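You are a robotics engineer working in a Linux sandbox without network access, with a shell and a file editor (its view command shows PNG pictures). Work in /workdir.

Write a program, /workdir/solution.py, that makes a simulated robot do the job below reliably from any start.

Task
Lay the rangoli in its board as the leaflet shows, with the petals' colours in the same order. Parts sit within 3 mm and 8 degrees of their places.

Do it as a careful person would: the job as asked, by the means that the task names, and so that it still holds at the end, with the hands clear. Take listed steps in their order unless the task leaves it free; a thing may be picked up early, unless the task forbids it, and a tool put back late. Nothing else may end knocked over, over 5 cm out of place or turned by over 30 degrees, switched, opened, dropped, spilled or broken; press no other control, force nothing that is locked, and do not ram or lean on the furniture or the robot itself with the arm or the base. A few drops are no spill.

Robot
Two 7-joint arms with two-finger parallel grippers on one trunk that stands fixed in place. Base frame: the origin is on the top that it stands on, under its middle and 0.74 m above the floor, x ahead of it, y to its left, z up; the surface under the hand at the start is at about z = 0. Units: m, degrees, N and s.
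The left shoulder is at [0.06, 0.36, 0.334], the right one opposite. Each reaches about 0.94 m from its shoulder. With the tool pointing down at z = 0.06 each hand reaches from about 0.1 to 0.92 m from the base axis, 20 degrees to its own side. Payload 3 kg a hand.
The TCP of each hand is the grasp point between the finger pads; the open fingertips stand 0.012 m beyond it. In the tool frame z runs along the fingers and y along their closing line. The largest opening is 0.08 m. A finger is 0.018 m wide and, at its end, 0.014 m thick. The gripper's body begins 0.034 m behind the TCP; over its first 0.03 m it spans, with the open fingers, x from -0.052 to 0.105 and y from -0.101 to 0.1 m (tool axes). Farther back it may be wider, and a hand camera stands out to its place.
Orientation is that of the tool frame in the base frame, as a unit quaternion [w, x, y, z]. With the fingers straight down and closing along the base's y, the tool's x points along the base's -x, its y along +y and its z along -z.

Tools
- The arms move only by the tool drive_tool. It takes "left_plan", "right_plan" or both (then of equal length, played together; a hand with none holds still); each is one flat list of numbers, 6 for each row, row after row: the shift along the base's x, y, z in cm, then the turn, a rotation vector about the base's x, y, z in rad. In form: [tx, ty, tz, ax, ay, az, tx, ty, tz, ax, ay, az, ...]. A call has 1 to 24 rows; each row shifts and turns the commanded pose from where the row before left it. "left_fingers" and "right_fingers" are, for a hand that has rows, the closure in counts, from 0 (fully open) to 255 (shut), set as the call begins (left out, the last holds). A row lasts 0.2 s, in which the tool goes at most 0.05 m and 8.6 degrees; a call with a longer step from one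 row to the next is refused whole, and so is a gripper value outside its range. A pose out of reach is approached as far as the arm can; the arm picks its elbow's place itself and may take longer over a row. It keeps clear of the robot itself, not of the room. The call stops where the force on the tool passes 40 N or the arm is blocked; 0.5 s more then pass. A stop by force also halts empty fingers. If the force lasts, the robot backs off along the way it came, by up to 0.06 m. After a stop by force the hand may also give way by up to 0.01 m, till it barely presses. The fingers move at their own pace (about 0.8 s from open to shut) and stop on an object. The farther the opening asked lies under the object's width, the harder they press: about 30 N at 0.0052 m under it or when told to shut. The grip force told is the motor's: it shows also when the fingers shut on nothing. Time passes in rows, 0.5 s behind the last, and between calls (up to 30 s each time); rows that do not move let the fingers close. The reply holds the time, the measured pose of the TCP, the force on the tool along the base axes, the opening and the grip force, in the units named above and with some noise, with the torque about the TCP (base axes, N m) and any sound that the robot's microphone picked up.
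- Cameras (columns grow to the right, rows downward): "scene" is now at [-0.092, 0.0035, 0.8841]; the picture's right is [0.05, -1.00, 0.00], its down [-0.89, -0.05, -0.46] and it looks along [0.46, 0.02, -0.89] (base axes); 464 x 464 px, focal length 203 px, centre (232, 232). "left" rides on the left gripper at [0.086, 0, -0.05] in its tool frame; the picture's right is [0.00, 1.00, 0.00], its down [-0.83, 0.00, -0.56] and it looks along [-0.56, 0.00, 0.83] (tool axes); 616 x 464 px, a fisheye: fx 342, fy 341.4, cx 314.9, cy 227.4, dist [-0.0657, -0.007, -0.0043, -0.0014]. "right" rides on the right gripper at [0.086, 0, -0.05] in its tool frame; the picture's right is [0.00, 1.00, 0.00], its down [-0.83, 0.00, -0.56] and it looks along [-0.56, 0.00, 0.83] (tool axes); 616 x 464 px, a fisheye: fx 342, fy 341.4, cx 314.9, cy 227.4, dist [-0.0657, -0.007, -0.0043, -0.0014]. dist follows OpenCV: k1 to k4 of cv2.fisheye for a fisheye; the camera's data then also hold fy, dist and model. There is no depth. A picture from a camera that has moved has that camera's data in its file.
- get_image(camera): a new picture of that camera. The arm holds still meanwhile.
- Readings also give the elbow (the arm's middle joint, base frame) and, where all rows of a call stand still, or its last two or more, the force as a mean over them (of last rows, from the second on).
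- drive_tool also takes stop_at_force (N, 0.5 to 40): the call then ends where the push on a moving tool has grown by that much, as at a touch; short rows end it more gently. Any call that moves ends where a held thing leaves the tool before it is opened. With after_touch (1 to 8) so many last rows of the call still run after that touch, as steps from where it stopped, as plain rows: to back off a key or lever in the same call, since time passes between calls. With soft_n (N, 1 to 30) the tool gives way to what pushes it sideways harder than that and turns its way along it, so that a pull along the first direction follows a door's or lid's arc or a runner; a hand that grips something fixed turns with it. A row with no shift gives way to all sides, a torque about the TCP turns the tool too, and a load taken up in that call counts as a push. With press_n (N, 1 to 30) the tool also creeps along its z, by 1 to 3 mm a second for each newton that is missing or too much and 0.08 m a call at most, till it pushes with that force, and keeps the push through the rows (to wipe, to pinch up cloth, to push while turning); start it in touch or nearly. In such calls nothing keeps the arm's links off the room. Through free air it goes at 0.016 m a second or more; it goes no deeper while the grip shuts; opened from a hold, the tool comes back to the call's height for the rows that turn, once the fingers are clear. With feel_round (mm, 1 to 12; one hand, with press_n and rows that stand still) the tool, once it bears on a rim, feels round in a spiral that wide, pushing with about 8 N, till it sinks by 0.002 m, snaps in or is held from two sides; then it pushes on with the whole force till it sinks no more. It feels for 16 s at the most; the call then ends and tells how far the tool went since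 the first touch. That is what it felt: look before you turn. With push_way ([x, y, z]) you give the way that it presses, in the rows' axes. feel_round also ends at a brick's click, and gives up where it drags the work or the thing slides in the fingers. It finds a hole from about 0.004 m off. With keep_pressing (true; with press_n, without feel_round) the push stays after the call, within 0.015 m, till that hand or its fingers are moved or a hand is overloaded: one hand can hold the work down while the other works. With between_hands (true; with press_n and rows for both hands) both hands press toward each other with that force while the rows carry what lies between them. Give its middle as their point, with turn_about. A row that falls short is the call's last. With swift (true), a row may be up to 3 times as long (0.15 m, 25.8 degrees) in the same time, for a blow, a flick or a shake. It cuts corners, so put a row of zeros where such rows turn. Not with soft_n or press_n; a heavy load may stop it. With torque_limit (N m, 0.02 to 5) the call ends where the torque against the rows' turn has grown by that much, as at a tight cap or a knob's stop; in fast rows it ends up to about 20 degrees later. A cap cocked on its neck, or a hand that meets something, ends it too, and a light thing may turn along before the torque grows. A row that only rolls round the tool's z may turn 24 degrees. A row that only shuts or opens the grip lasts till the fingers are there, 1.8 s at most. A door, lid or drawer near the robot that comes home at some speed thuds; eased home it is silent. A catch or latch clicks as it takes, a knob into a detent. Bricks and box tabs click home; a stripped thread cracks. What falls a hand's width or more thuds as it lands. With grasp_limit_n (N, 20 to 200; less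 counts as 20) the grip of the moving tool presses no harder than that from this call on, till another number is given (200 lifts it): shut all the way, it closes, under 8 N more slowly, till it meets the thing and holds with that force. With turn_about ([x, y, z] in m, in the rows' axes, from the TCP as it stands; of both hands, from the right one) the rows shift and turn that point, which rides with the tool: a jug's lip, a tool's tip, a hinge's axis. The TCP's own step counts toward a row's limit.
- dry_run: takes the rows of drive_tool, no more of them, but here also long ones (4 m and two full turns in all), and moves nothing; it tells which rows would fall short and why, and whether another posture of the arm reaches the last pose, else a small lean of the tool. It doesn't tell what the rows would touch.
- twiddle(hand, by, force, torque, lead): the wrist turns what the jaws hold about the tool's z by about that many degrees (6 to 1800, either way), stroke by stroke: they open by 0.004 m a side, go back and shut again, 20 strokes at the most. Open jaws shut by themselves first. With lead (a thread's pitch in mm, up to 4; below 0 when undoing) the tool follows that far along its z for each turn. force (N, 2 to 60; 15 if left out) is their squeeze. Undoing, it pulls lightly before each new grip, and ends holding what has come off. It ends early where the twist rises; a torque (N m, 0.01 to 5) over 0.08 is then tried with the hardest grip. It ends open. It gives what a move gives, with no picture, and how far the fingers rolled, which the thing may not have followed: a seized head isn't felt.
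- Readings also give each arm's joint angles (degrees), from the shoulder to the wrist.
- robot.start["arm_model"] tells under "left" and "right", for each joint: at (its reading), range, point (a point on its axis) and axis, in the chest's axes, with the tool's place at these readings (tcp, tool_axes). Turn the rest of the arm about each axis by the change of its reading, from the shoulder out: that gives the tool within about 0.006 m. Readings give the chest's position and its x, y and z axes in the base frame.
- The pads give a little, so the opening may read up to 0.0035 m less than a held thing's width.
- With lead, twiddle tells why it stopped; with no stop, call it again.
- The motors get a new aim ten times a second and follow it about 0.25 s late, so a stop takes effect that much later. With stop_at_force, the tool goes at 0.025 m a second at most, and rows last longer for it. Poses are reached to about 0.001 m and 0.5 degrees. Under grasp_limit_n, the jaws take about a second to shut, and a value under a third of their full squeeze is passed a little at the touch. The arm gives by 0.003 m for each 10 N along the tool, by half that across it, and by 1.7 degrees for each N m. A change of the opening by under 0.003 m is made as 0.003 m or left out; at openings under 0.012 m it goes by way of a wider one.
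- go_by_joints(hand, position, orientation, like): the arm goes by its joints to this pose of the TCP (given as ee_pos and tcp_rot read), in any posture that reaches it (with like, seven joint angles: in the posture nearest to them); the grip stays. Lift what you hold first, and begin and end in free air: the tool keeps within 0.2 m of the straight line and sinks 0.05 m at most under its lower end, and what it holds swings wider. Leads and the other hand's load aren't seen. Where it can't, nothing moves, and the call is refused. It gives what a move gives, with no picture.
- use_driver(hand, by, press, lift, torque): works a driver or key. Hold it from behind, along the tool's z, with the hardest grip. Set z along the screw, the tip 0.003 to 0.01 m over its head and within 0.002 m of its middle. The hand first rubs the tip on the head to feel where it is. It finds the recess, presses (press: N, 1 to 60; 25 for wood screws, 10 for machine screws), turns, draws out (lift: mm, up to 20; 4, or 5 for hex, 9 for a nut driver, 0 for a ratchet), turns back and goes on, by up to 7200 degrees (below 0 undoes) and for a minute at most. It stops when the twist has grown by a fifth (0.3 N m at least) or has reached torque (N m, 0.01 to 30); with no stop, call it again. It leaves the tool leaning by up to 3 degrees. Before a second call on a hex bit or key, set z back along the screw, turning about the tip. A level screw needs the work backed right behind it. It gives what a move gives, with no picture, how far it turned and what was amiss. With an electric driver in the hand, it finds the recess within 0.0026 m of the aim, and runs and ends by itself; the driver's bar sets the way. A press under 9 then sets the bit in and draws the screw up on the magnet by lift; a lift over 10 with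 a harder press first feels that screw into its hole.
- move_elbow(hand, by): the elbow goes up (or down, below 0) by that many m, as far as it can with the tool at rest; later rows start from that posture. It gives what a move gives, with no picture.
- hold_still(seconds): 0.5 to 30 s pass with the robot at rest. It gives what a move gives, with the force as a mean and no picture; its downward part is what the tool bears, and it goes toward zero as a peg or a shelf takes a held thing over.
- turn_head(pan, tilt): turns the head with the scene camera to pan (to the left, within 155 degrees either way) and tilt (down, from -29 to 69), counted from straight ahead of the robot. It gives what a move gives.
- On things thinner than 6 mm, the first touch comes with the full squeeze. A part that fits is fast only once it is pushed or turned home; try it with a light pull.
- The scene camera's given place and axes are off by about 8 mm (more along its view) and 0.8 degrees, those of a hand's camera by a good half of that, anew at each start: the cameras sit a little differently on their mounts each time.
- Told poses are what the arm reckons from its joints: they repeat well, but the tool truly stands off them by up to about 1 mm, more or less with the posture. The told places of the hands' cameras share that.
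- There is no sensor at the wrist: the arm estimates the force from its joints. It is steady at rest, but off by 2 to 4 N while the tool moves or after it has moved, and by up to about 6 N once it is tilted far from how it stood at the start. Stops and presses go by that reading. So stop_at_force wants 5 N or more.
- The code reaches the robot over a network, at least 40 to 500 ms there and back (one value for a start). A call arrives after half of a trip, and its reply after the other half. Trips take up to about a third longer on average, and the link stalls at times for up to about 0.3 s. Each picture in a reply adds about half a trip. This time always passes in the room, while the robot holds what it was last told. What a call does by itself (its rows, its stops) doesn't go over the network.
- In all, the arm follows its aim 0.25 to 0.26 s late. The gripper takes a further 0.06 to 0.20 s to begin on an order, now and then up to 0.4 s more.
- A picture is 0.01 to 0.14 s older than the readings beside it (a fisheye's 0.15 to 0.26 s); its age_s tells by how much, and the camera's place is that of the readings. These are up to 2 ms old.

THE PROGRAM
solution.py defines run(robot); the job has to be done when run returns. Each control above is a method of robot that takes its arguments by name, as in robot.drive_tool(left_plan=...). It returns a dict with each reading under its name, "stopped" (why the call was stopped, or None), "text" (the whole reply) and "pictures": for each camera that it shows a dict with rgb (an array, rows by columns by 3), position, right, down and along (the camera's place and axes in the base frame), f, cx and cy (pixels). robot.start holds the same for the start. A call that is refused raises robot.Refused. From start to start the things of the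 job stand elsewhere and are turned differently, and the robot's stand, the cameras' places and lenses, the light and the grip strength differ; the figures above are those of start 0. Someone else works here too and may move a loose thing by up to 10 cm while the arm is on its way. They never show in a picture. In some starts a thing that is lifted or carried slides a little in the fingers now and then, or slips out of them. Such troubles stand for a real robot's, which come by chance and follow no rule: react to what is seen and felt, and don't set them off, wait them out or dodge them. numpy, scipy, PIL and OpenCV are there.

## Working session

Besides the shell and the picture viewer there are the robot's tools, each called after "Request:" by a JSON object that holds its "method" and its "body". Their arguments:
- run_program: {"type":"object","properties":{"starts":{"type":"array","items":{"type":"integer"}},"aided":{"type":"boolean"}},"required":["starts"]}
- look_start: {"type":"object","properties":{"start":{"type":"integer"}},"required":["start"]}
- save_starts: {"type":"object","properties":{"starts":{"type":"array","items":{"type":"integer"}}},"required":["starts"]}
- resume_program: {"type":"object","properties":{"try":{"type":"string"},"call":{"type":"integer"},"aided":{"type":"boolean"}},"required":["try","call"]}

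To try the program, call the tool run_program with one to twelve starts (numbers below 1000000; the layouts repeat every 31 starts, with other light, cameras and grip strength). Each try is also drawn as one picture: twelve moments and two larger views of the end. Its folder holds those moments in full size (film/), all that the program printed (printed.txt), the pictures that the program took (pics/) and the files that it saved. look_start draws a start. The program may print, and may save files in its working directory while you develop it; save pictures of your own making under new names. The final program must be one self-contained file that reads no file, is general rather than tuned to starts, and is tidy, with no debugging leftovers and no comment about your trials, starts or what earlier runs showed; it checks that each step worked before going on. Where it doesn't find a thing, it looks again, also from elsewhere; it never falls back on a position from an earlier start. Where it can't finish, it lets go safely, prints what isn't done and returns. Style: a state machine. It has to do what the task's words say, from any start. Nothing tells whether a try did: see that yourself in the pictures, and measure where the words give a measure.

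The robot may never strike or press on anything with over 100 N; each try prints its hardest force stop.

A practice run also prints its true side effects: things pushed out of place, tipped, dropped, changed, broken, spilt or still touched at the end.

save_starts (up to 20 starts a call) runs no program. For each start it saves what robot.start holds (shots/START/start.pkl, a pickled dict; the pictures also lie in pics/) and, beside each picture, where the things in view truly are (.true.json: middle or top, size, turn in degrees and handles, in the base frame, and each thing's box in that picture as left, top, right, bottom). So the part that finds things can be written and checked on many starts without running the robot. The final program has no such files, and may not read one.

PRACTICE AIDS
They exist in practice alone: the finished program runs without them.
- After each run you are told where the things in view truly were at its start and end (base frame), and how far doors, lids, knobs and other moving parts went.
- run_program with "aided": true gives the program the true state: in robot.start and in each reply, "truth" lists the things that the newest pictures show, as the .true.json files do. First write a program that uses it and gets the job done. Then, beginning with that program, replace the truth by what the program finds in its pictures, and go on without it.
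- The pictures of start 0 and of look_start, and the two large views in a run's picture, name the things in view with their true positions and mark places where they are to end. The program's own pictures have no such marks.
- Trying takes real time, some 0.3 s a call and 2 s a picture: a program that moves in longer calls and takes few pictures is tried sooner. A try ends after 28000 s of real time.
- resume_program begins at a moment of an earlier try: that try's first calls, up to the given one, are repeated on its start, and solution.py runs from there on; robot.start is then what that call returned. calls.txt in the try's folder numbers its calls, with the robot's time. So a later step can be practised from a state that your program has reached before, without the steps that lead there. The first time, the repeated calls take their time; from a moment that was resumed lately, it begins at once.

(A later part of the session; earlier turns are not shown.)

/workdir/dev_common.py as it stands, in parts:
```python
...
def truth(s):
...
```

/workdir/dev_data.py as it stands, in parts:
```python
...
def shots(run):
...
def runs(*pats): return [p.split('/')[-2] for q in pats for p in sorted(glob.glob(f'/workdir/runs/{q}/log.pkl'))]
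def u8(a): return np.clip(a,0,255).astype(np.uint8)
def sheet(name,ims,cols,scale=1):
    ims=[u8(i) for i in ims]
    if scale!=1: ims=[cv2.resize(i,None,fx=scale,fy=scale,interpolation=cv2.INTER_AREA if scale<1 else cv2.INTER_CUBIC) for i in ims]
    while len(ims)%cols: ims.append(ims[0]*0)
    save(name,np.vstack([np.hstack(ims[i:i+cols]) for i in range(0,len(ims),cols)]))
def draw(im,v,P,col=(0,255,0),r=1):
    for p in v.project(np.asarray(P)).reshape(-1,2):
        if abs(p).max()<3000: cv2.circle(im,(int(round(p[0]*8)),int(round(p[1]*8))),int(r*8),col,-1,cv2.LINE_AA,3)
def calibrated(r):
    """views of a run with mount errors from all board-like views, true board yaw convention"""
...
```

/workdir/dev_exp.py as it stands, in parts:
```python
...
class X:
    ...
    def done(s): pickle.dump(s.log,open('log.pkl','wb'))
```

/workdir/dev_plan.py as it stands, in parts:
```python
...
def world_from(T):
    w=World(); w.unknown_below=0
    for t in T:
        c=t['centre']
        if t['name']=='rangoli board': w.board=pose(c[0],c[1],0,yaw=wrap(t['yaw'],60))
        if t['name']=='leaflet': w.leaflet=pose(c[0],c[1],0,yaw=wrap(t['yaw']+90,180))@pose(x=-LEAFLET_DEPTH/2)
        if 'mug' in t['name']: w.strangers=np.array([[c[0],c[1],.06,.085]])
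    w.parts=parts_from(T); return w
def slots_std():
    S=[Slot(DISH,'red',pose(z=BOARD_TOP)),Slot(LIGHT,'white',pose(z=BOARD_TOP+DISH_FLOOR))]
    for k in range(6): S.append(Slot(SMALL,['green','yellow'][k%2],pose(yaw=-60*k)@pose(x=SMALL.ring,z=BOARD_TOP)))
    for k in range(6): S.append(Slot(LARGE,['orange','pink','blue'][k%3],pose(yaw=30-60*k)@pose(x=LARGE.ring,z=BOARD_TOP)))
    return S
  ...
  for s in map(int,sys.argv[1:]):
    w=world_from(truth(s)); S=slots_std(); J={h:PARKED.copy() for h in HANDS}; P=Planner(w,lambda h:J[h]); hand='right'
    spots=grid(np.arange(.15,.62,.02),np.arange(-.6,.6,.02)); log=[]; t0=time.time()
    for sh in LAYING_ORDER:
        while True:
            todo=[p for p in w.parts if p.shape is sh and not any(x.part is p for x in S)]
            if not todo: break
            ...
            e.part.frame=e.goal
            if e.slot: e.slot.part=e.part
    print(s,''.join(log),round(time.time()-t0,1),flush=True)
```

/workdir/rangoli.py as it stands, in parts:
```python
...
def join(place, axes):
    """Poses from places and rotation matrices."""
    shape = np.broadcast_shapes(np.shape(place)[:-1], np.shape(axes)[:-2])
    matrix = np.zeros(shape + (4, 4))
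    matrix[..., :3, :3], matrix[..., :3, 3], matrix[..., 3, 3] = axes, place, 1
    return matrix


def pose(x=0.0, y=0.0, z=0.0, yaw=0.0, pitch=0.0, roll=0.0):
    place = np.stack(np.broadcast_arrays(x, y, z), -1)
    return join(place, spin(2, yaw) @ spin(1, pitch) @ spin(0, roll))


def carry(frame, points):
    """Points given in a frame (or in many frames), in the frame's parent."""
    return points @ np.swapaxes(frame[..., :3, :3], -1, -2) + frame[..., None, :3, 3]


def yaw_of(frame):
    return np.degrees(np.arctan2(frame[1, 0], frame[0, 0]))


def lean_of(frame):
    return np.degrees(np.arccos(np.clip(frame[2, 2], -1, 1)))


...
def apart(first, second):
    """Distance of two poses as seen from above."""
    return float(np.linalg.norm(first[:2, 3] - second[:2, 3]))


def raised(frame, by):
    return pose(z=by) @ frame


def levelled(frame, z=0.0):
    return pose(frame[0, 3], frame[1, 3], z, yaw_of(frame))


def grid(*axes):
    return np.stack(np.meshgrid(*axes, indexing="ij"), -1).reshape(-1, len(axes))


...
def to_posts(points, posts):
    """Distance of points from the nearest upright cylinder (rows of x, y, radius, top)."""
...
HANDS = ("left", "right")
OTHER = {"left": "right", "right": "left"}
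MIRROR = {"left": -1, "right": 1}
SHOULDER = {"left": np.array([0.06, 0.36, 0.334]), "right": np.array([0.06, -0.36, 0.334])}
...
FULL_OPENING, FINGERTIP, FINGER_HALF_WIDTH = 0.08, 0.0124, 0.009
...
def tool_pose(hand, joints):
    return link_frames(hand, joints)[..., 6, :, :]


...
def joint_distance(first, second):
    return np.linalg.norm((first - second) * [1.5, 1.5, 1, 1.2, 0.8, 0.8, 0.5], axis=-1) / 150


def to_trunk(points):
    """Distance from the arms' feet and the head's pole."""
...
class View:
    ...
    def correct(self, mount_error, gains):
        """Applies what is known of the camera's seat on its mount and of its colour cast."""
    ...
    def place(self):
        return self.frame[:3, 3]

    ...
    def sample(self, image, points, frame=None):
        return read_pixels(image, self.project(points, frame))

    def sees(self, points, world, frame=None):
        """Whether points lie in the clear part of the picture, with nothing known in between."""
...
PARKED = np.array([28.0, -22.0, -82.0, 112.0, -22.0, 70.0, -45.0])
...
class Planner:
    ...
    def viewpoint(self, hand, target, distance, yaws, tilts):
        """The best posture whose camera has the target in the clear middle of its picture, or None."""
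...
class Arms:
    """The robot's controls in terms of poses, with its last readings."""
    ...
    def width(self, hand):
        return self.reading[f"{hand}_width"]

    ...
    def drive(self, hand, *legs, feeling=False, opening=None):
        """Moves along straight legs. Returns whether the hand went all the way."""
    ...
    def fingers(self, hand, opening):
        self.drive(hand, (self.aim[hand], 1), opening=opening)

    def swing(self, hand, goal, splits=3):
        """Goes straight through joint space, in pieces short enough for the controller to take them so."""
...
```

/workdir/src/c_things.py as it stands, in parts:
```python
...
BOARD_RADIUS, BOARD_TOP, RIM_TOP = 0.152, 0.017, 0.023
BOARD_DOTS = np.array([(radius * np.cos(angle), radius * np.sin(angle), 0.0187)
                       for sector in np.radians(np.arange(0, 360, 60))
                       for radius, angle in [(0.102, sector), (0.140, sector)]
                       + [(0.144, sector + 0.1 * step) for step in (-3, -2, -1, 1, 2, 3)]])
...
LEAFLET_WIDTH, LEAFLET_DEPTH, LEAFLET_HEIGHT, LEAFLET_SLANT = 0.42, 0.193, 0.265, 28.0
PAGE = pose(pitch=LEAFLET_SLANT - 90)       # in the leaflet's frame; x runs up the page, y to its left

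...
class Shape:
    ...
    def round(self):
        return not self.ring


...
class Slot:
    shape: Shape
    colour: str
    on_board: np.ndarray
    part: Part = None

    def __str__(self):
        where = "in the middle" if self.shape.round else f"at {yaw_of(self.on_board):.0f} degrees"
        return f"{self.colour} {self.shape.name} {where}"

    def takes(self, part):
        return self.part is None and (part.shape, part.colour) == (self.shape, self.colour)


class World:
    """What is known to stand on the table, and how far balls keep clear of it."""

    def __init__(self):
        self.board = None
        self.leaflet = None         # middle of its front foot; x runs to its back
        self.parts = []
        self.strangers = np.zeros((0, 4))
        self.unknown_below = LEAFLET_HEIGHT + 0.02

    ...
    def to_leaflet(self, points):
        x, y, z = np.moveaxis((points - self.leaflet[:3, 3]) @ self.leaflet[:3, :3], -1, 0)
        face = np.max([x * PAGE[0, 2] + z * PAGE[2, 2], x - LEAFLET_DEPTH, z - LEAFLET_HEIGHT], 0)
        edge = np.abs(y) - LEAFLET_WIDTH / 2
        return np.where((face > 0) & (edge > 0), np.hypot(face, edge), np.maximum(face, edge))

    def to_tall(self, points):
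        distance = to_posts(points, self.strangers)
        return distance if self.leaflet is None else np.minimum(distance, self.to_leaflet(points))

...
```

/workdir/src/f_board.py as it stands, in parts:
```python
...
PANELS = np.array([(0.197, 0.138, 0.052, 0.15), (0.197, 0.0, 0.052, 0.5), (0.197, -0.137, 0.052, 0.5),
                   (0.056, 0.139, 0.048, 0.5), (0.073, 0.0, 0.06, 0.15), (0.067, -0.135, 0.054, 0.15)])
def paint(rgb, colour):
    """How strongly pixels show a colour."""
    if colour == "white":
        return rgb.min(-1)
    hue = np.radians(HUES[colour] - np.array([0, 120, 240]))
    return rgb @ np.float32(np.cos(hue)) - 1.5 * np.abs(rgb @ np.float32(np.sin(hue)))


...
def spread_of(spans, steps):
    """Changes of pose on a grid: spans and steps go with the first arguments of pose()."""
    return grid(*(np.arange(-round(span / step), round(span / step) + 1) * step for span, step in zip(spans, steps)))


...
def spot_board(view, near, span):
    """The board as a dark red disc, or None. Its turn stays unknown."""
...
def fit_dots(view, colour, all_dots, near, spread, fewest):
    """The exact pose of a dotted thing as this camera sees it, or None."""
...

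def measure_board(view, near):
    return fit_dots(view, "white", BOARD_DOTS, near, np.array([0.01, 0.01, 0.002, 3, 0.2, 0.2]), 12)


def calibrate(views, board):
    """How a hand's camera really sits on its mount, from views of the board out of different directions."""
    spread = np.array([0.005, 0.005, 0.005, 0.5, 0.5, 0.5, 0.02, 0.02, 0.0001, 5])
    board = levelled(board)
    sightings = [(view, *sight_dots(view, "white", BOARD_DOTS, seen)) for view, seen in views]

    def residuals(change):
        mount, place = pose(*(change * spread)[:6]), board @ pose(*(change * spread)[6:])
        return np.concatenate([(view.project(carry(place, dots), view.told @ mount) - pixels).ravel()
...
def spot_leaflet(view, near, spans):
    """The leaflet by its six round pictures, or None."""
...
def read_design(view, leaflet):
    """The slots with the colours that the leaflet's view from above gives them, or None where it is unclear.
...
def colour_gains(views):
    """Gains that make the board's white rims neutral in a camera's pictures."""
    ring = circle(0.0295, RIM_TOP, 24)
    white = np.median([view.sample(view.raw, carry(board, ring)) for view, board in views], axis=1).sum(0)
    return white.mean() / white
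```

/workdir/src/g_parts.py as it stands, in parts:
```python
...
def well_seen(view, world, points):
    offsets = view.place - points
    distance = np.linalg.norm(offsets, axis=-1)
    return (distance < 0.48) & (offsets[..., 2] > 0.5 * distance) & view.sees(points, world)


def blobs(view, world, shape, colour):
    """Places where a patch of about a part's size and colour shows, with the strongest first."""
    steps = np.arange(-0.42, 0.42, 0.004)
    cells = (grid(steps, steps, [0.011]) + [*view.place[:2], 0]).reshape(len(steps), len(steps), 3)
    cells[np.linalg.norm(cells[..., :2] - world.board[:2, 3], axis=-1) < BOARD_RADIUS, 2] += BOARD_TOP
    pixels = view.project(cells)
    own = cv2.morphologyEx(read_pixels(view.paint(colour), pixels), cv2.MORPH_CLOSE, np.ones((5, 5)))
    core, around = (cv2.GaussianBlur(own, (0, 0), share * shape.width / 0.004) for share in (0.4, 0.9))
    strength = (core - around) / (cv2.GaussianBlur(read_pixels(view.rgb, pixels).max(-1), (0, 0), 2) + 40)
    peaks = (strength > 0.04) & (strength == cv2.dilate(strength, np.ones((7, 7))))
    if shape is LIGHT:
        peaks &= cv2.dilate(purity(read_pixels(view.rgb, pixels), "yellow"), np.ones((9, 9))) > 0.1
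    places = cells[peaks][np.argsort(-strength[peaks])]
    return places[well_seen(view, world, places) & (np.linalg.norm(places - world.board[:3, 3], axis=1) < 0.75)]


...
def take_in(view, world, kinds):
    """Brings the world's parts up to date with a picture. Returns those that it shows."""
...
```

```bash
cd /workdir && python - <<'E'
p='src/f_board.py'; s=open(p).read()
s=s.replace('''def measure_board(view, near):
    return fit_dots(view, "white", BOARD_DOTS, near, np.array([0.01, 0.01, 0.002, 3, 0.2, 0.2]), 12)
''','''def measure_board(view, near):
    fewest = max(0.45 * view.sample(view.clear, carry(near, BOARD_DOTS)).sum(), 10)
    return fit_dots(view, "white", BOARD_DOTS, near, np.array([0.01, 0.01, 0.002, 3, 0.2, 0.2]), fewest)


def locate_board(view, near, span):
    """The board's exact pose within a span of where it was, or None. Of its six like turns, the nearest."""
    board = spot_board(view, levelled(near), span)
    for step in (spot_rims, measure_board):
        board = None if board is None else step(view, board)
    return None if board is None else board @ pose(yaw=-60 * round((yaw_of(board) - yaw_of(near)) / 60))
''')
open(p,'w').write(s)
p='src/g_parts.py'; s=open(p).read()
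s=s.replace('''def blobs(view, world, shape, colour):
    """Places where a patch of about a part's size and colour shows, with the strongest first."""
    steps = np.arange(-0.42, 0.42, 0.004)
    cells = (grid(steps, steps, [0.011]) + [*view.place[:2], 0]).reshape(len(steps), len(steps), 3)
''','''def plan_beneath(view, height, step):
    """A level raster of points round the camera."""
    steps = np.arange(-0.48, 0.48, step)
    return (grid(steps, steps, [height]) + [*view.place[:2], 0]).reshape(len(steps), len(steps), 3)


def blobs(view, world, shape, colour):
    """Places where a patch of about a part's size and colour shows, with the strongest first."""
    cells = plan_beneath(view, 0.011, 0.004)
''')
s+='''

def spot_mug(view, world):
    """The middle of the mug's dark rim, or None."""
    cells = plan_beneath(view, MUG_HEIGHT, 0.0025)
    brightness = view.sample(view.paint("white"), cells)
    around = cv2.morphologyEx(brightness, cv2.MORPH_CLOSE, np.ones((5, 5)))
    lines = np.minimum(5 * (around - brightness) / (around + 20), 1) * view.sample(view.clear, cells)
    radii = np.linalg.norm(spread_of((0.05, 0.05), (0.0025, 0.0025)), axis=1).reshape(41, 41)
    rim, inside = np.exp(-((radii - MUG_RADIUS) / 0.0015) ** 2), radii < MUG_RADIUS - 0.008
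    scores = cv2.filter2D(lines, -1, rim / rim.sum() - 2 * inside / inside.sum())
    places = cells[scores > 0.43][np.argsort(-scores[scores > 0.43])]
    places = places[view.sees(places, world) & (np.linalg.norm(places - world.board[:3, 3], axis=1) > 2 * BOARD_RADIUS)]
    return places[0] if len(places) else None


def looks_bare(view, world, spots):
    """Whether the table shows nothing but its even top round these spots."""
    brightness = view.sample(view.paint("white"), spots[:, None] + spread_of((0.04, 0.04, 0), (0.01, 0.01, 1)))
    low, high = np.percentile(brightness, (3, 97), axis=1)
    return well_seen(view, world, spots) & (low > 0.7 * high)
'''
open(p,'w').write(s)
p='src/c_things.py'; s=open(p).read()
s=s.replace("PAGE = pose(","MUG_RADIUS, MUG_WITH_HANDLE, MUG_HEIGHT = 0.043, 0.075, 0.081\nPAGE = pose(")
s=s.replace("        self.strangers = np.zeros((0, 4))\n","        self.mug = None\n")
s=s.replace("distance = to_posts(points, self.strangers)","distance = to_posts(points, [] if self.mug is None else [(*self.mug[:2], MUG_WITH_HANDLE, MUG_HEIGHT)])")
s=s.replace('''    part: Part = None

    def __str__''','''    tries: int = 0

    def __str__''')
s=s.replace('''    def takes(self, part):
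        return self.part is None and (part.shape, part.colour) == (self.shape, self.colour)
''','''    def takes(self, part):
        return (part.shape, part.colour) == (self.shape, self.colour)

    def holds(self, part, board):
        """Whether the part lies in this slot, and all the way down."""
        off = np.linalg.inv(board @ self.on_board) @ part.frame
        x, y, z = (off @ pose(z=0.01))[:3, 3] - [0, 0, 0.01]
        return (self.takes(part) and np.hypot(x, y) < 0.0026 and z < 0.002 and lean_of(off) < 4.5
                and (self.shape.round or abs(yaw_of(off)) < 7))
''')
open(p,'w').write(s)
p='dev_plan.py'; s=open(p).read()
s=s.replace("w.strangers=np.array([[c[0],c[1],.06,.085]])","w.mug=np.array([c[0],c[1]+.016,.08])")
s=s.replace("w=world_from(truth(s)); S=slots_std();","w=world_from(truth(s)); S=slots_std(); done=[]; w.mug=w.mug if w.mug is not None else np.array([.68,w.board[1,3]+.53,.08]);")
s=s.replace("spots=grid(np.arange(.15,.62,.02),np.arange(-.6,.6,.02));","spots=grid(np.arange(.1,.66,.02),np.arange(-.7,.7,.02)); spots=spots[np.linalg.norm(spots-w.board[:2,3],axis=1)<.38];")
s=s.replace("not any(x.part is p for x in S)","p not in done").replace("if e.slot: e.slot.part=e.part","if e.slot: done.append(e.part); S.remove(e.slot)")
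open(p,'w').write(s)
E
cat > src/i_job.py <<'E'
# ---------------------------------------------------------------- the job

MOST_SETBACKS = 14          # in a row, without a part being laid
MOST_SURVEYS = 4
HELD = np.array([0.004, 0.004, 0.0015, 8, 3, 3])


class GiveUp(Exception):
    pass


class Job:
    """The state machine. Each state is a method that returns the next one."""

    def __init__(self, robot):
        self.arms, self.world = Arms(robot), World()
        self.planner = Planner(self.world, self.arms.joints)
        self.cameras = {hand: (np.eye(4), 1) for hand in HANDS}
        self.hand = "right"         # the one at work; the other is parked
        self.slots, self.errand, self.holding = [], None, False
        self.spots, self.bare = None, None
        self.setbacks = self.surveys = 0

    def run(self):
        state = self.stand_back
        while state:
            try:
                state = state()
            except (GiveUp, self.arms.robot.Refused) as trouble:
                print(f"Giving up: {trouble}")
                state = None if state == self.finish else self.finish

    # ------------------------------------------------------------ moving and looking

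    def rise(self, hand, height):
        """Takes a hand straight up, if it is lower than that."""
        aim = self.arms.aim[hand]
        if aim[2, 3] < height - 0.002:
            self.arms.drive(hand, (raised(aim, height - aim[2, 3]), 0.15))

    def travel(self, hand, goal, load=None, without=()):
        """Brings an arm into a posture, after parking the other. Returns whether it got there."""
        if hand != self.hand:
            if not self.travel(self.hand, PARKED):
                return False
            self.hand = hand
        for lift in (0, 0.05):
            self.rise(hand, self.arms.aim[hand][2, 3] + lift)
            route = self.planner.route(hand, goal, self.arms.width(hand), load, without)
            if route and all(self.arms.swing(hand, joints) for joints in route):
                return True
            if self.arms.reading["stopped"] and load is not None:
                break
        return False

    def picture(self):
        return self.arms.view(self.hand).correct(*self.cameras[self.hand])

    def visit(self, hands, target, distance, yaws=range(0, 360, 30), tilts=(25, 10, -5)):
        """Brings the camera of the first hand that can to where it looks at a target."""
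        for hand in hands:
            joints = self.planner.viewpoint(hand, target, distance, yaws, tilts)
            if joints is not None and self.travel(hand, joints):
                return True
        return False

    def nearest_hands(self, target):
        return sorted(HANDS, key=lambda hand: np.linalg.norm(target - SHOULDER[hand]) - 0.2 * (hand == self.hand))

    def measure_board(self, view):
        """The board as this picture shows it, or None. If it has been moved, so have the parts on it."""
        world = self.world
        board = measure_board(view, world.board)
        if board is None:
            board = locate_board(view, world.board, 0.12)
        if board is not None and np.abs(carry(board, BOARD_DOTS) - carry(world.board, BOARD_DOTS))[:, :2].max() > 0.004:
            print("The board has been moved")
            for part in world.parts:
                if apart(part.frame, world.board) < BOARD_RADIUS:
                    part.frame = levelled(board) @ np.linalg.inv(world.board) @ part.frame
            world.board = levelled(board)
        return board

    def observe(self, view=None):
        """Brings the world up to date with a picture. Returns the parts that it shows."""
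        view, world = view or self.picture(), self.world
        if apart(view.tool, world.board) < BOARD_RADIUS:
            board = self.measure_board(view)
            if board is not None:
                view.frame = world.board @ np.linalg.inv(board) @ view.frame
        mug = spot_mug(view, world)
        if mug is not None:
            world.mug = mug
        self.bare |= looks_bare(view, world, self.spots)
        return take_in(view, world, dict.fromkeys((slot.shape, slot.colour) for slot in self.slots))

    def open_slots(self):
        return [slot for slot in self.slots if not any(slot.holds(part, self.world.board) for part in self.world.parts)]

    def is_laid(self, part):
        return any(slot.holds(part, self.world.board) for slot in self.slots)

    def loose_parts(self):
        return [part for part in self.world.parts if not self.is_laid(part)]

    def setback(self, what, then):
        print(what)
        self.setbacks += 1
        if self.setbacks > MOST_SETBACKS:
            raise GiveUp("too many setbacks")
        return then

    # ------------------------------------------------------------ getting to know the table

    def stand_back(self):
        for hand in HANDS:
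            self.rise(hand, 0.36)
        for hand in HANDS:
            self.hand = hand
            if not self.travel(hand, PARKED):
                raise GiveUp(f"the {hand} arm cannot get out of the way")
        return self.find_board

    def overviews(self):
        """Pictures of the whole table: from the head, then from high above with the hands."""
        yield self.arms.view("scene")
        for pan in (0, 35, -35):
            self.arms.robot.turn_head(pan=pan, tilt=62)
            yield self.arms.view("scene")
        for hand in HANDS:
            for y in (0.15, -0.15):
                if self.visit([hand], np.array([0.45, y, 0]), 0.55):
                    yield self.picture()

    def find_board(self):
        world = self.world
        for view in self.overviews():
            if world.board is None:
                world.board = spot_board(view, pose(x=0.4), 0.45)
            if world.leaflet is None:
                world.leaflet = spot_leaflet(view, pose(x=0.55), (0.2, 0.5, 0, 24))
            if world.board is not None and world.leaflet is not None:
                world.unknown_below = MUG_HEIGHT + 0.01
                spots = spread_of((0.38, 0.38, 0), (0.02, 0.02, 1))
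                self.spots = spots[np.linalg.norm(spots, axis=1) < 0.38] + world.board[:3, 3]
                self.bare = np.zeros(len(self.spots), bool)
                return self.calibrate
        raise GiveUp("the board or the leaflet is not to be seen")

    def calibrate(self):
        """Looks at the board from several sides with each hand, to learn where its camera truly sits."""
        world = self.world
        for hand in HANDS:
            middle, views = world.board[:3, 3], []
            heading = np.degrees(np.arctan2(*(middle - SHOULDER[hand])[1::-1]))
            for distance, turn in ((0.3, 180), (0.25, 90), (0.22, -20), (0.3, 45), (0.25, 135), (0.3, -60), (0.35, 90)):
                yaws = heading + MIRROR[hand] * turn + np.array([0, 30, -30])
                if len(views) < 3 and self.visit([hand], middle, distance, yaws):
                    view = self.picture()
                    board = locate_board(view, world.board, 0.12)
                    if board is not None:
                        views.append((view, board))
                        world.board = levelled(board)
            if len(views) < 2:
                return self.setback(f"The {hand} hand has had no good look at the board", self.calibrate)
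            mount, world.board = calibrate(views, world.board)
            self.cameras[hand] = mount, colour_gains(views)
        return self.read_leaflet

    def read_leaflet(self):
        world = self.world
        for distance, turn in ((0.22, 0), (0.26, 25), (0.26, -25), (0.32, 0)):
            target = carry(world.leaflet @ PAGE, PANELS[-1:, :3] * [1, 1, 0])[0]
            yaws = yaw_of(world.leaflet) + turn + np.array([0, 25, -25])
            if self.visit(self.nearest_hands(target), target, distance, yaws, (-20, -5)):
                view = self.picture()
                leaflet = spot_leaflet(view, world.leaflet, (0.1, 0.1, 0, 8))
                if leaflet is not None:
                    world.leaflet, self.slots = leaflet, read_design(view, leaflet) or []
                if self.slots:
                    world.board = world.board @ pose(yaw=-60 * round((yaw_of(world.board) + 30 - yaw_of(leaflet)) / 60))
                    print("The leaflet shows, anticlockwise:", ", ".join(slot.colour for slot in self.slots[2:]))
                    return self.survey
        raise GiveUp("the leaflet cannot be read")

    def survey(self):
        """Looks over the table from above, each time from where most of it is still unseen."""
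        world = self.world
        self.surveys += 1
        if self.surveys > MOST_SURVEYS:
            raise GiveUp("a part is missing or out of reach")
        cells = grid(np.arange(0.03, 0.72, 0.025), np.arange(-0.85, 0.86, 0.025), [0.01])
        cells = cells[(np.linalg.norm(cells - world.board[:3, 3], axis=1) < 0.66)
                      & (to_trunk(cells) > 0.015) & (world.to_leaflet(cells) > 0.015)]
        unseen, height = np.ones(len(cells), bool), 0.33 - 0.04 * (self.surveys - 1)
        for part in self.loose_parts():
            part.seen_from = np.inf
        for hand in (self.hand, OTHER[self.hand]):
            lookouts = np.reshape(self.planner.lookouts(hand, height), (-1, 7))
            if not len(lookouts) or not self.travel(hand, lookouts[joint_distance(lookouts, self.arms.joints(hand)).argmin()]):
                continue
            self.arms.fingers(hand, FULL_OPENING)
            view = self.picture()
            mount = np.linalg.inv(view.tool) @ view.frame
            covers = np.array([overlooks(view, world, cells, tool_pose(hand, joints) @ mount) for joints in lookouts])
            own_side = (cells[:, 1] * MIRROR[hand] < 0) | (hand != self.first_side(hand))
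            while True:
                if view:
                    self.observe(view)
                    unseen &= ~overlooks(view, world, cells, view.frame)
                gains = (covers & unseen & own_side).sum(1)
                best = (gains / (1 + 0.3 * joint_distance(lookouts, self.arms.joints(hand)))).argmax()
                if gains[best] < 4:
                    break
                covers[best] = False
                view = self.travel(hand, lookouts[best]) and self.picture()
        world.unknown_below = 0
        print("On the table:", ", ".join(map(str, self.loose_parts())))
        return self.choose
E
echo
```

```text
(no output)
```

```bash
cd /workdir && python -c "
from dev_data import *
ims=[]
for r in ('011_start25','011_start11','011_start28'):
    w,V=calibrated(r); print(r,w.board[:2,3])
    W=[v for v in V if v.hand=='right' and v.tag in('survey','board','leaflet')]
    W.sort(key=lambda v:v.frame[1,2]+v.place[1])
    for v in W[:2]:
        im=u8(v.rgb).copy()
        for y in (.7,.8,.9,1.0): draw(im,v,grid(np.arange(0,.8,.02),[w.board[1,3]-y],[0]),(255,255,0),1)
        ims.append(im)
sheet('a.png',ims,3,.85)
print({t['name'] for r in runs('011*') for v in shots(r) for t in v.truth})
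"
```

```text
011_start25 [0.329 0.249]
011_start11 [ 0.385 -0.065]
011_start28 [ 0.345 -0.088]
{'enamel mug', 'rangoli board', 'large orange petal', 'small yellow petal', 'lamp dish', 'leaflet', 'large blue petal', 'blue mould cover', 'notebook', 'large pink petal', 'tea light', 'small green petal'}
```

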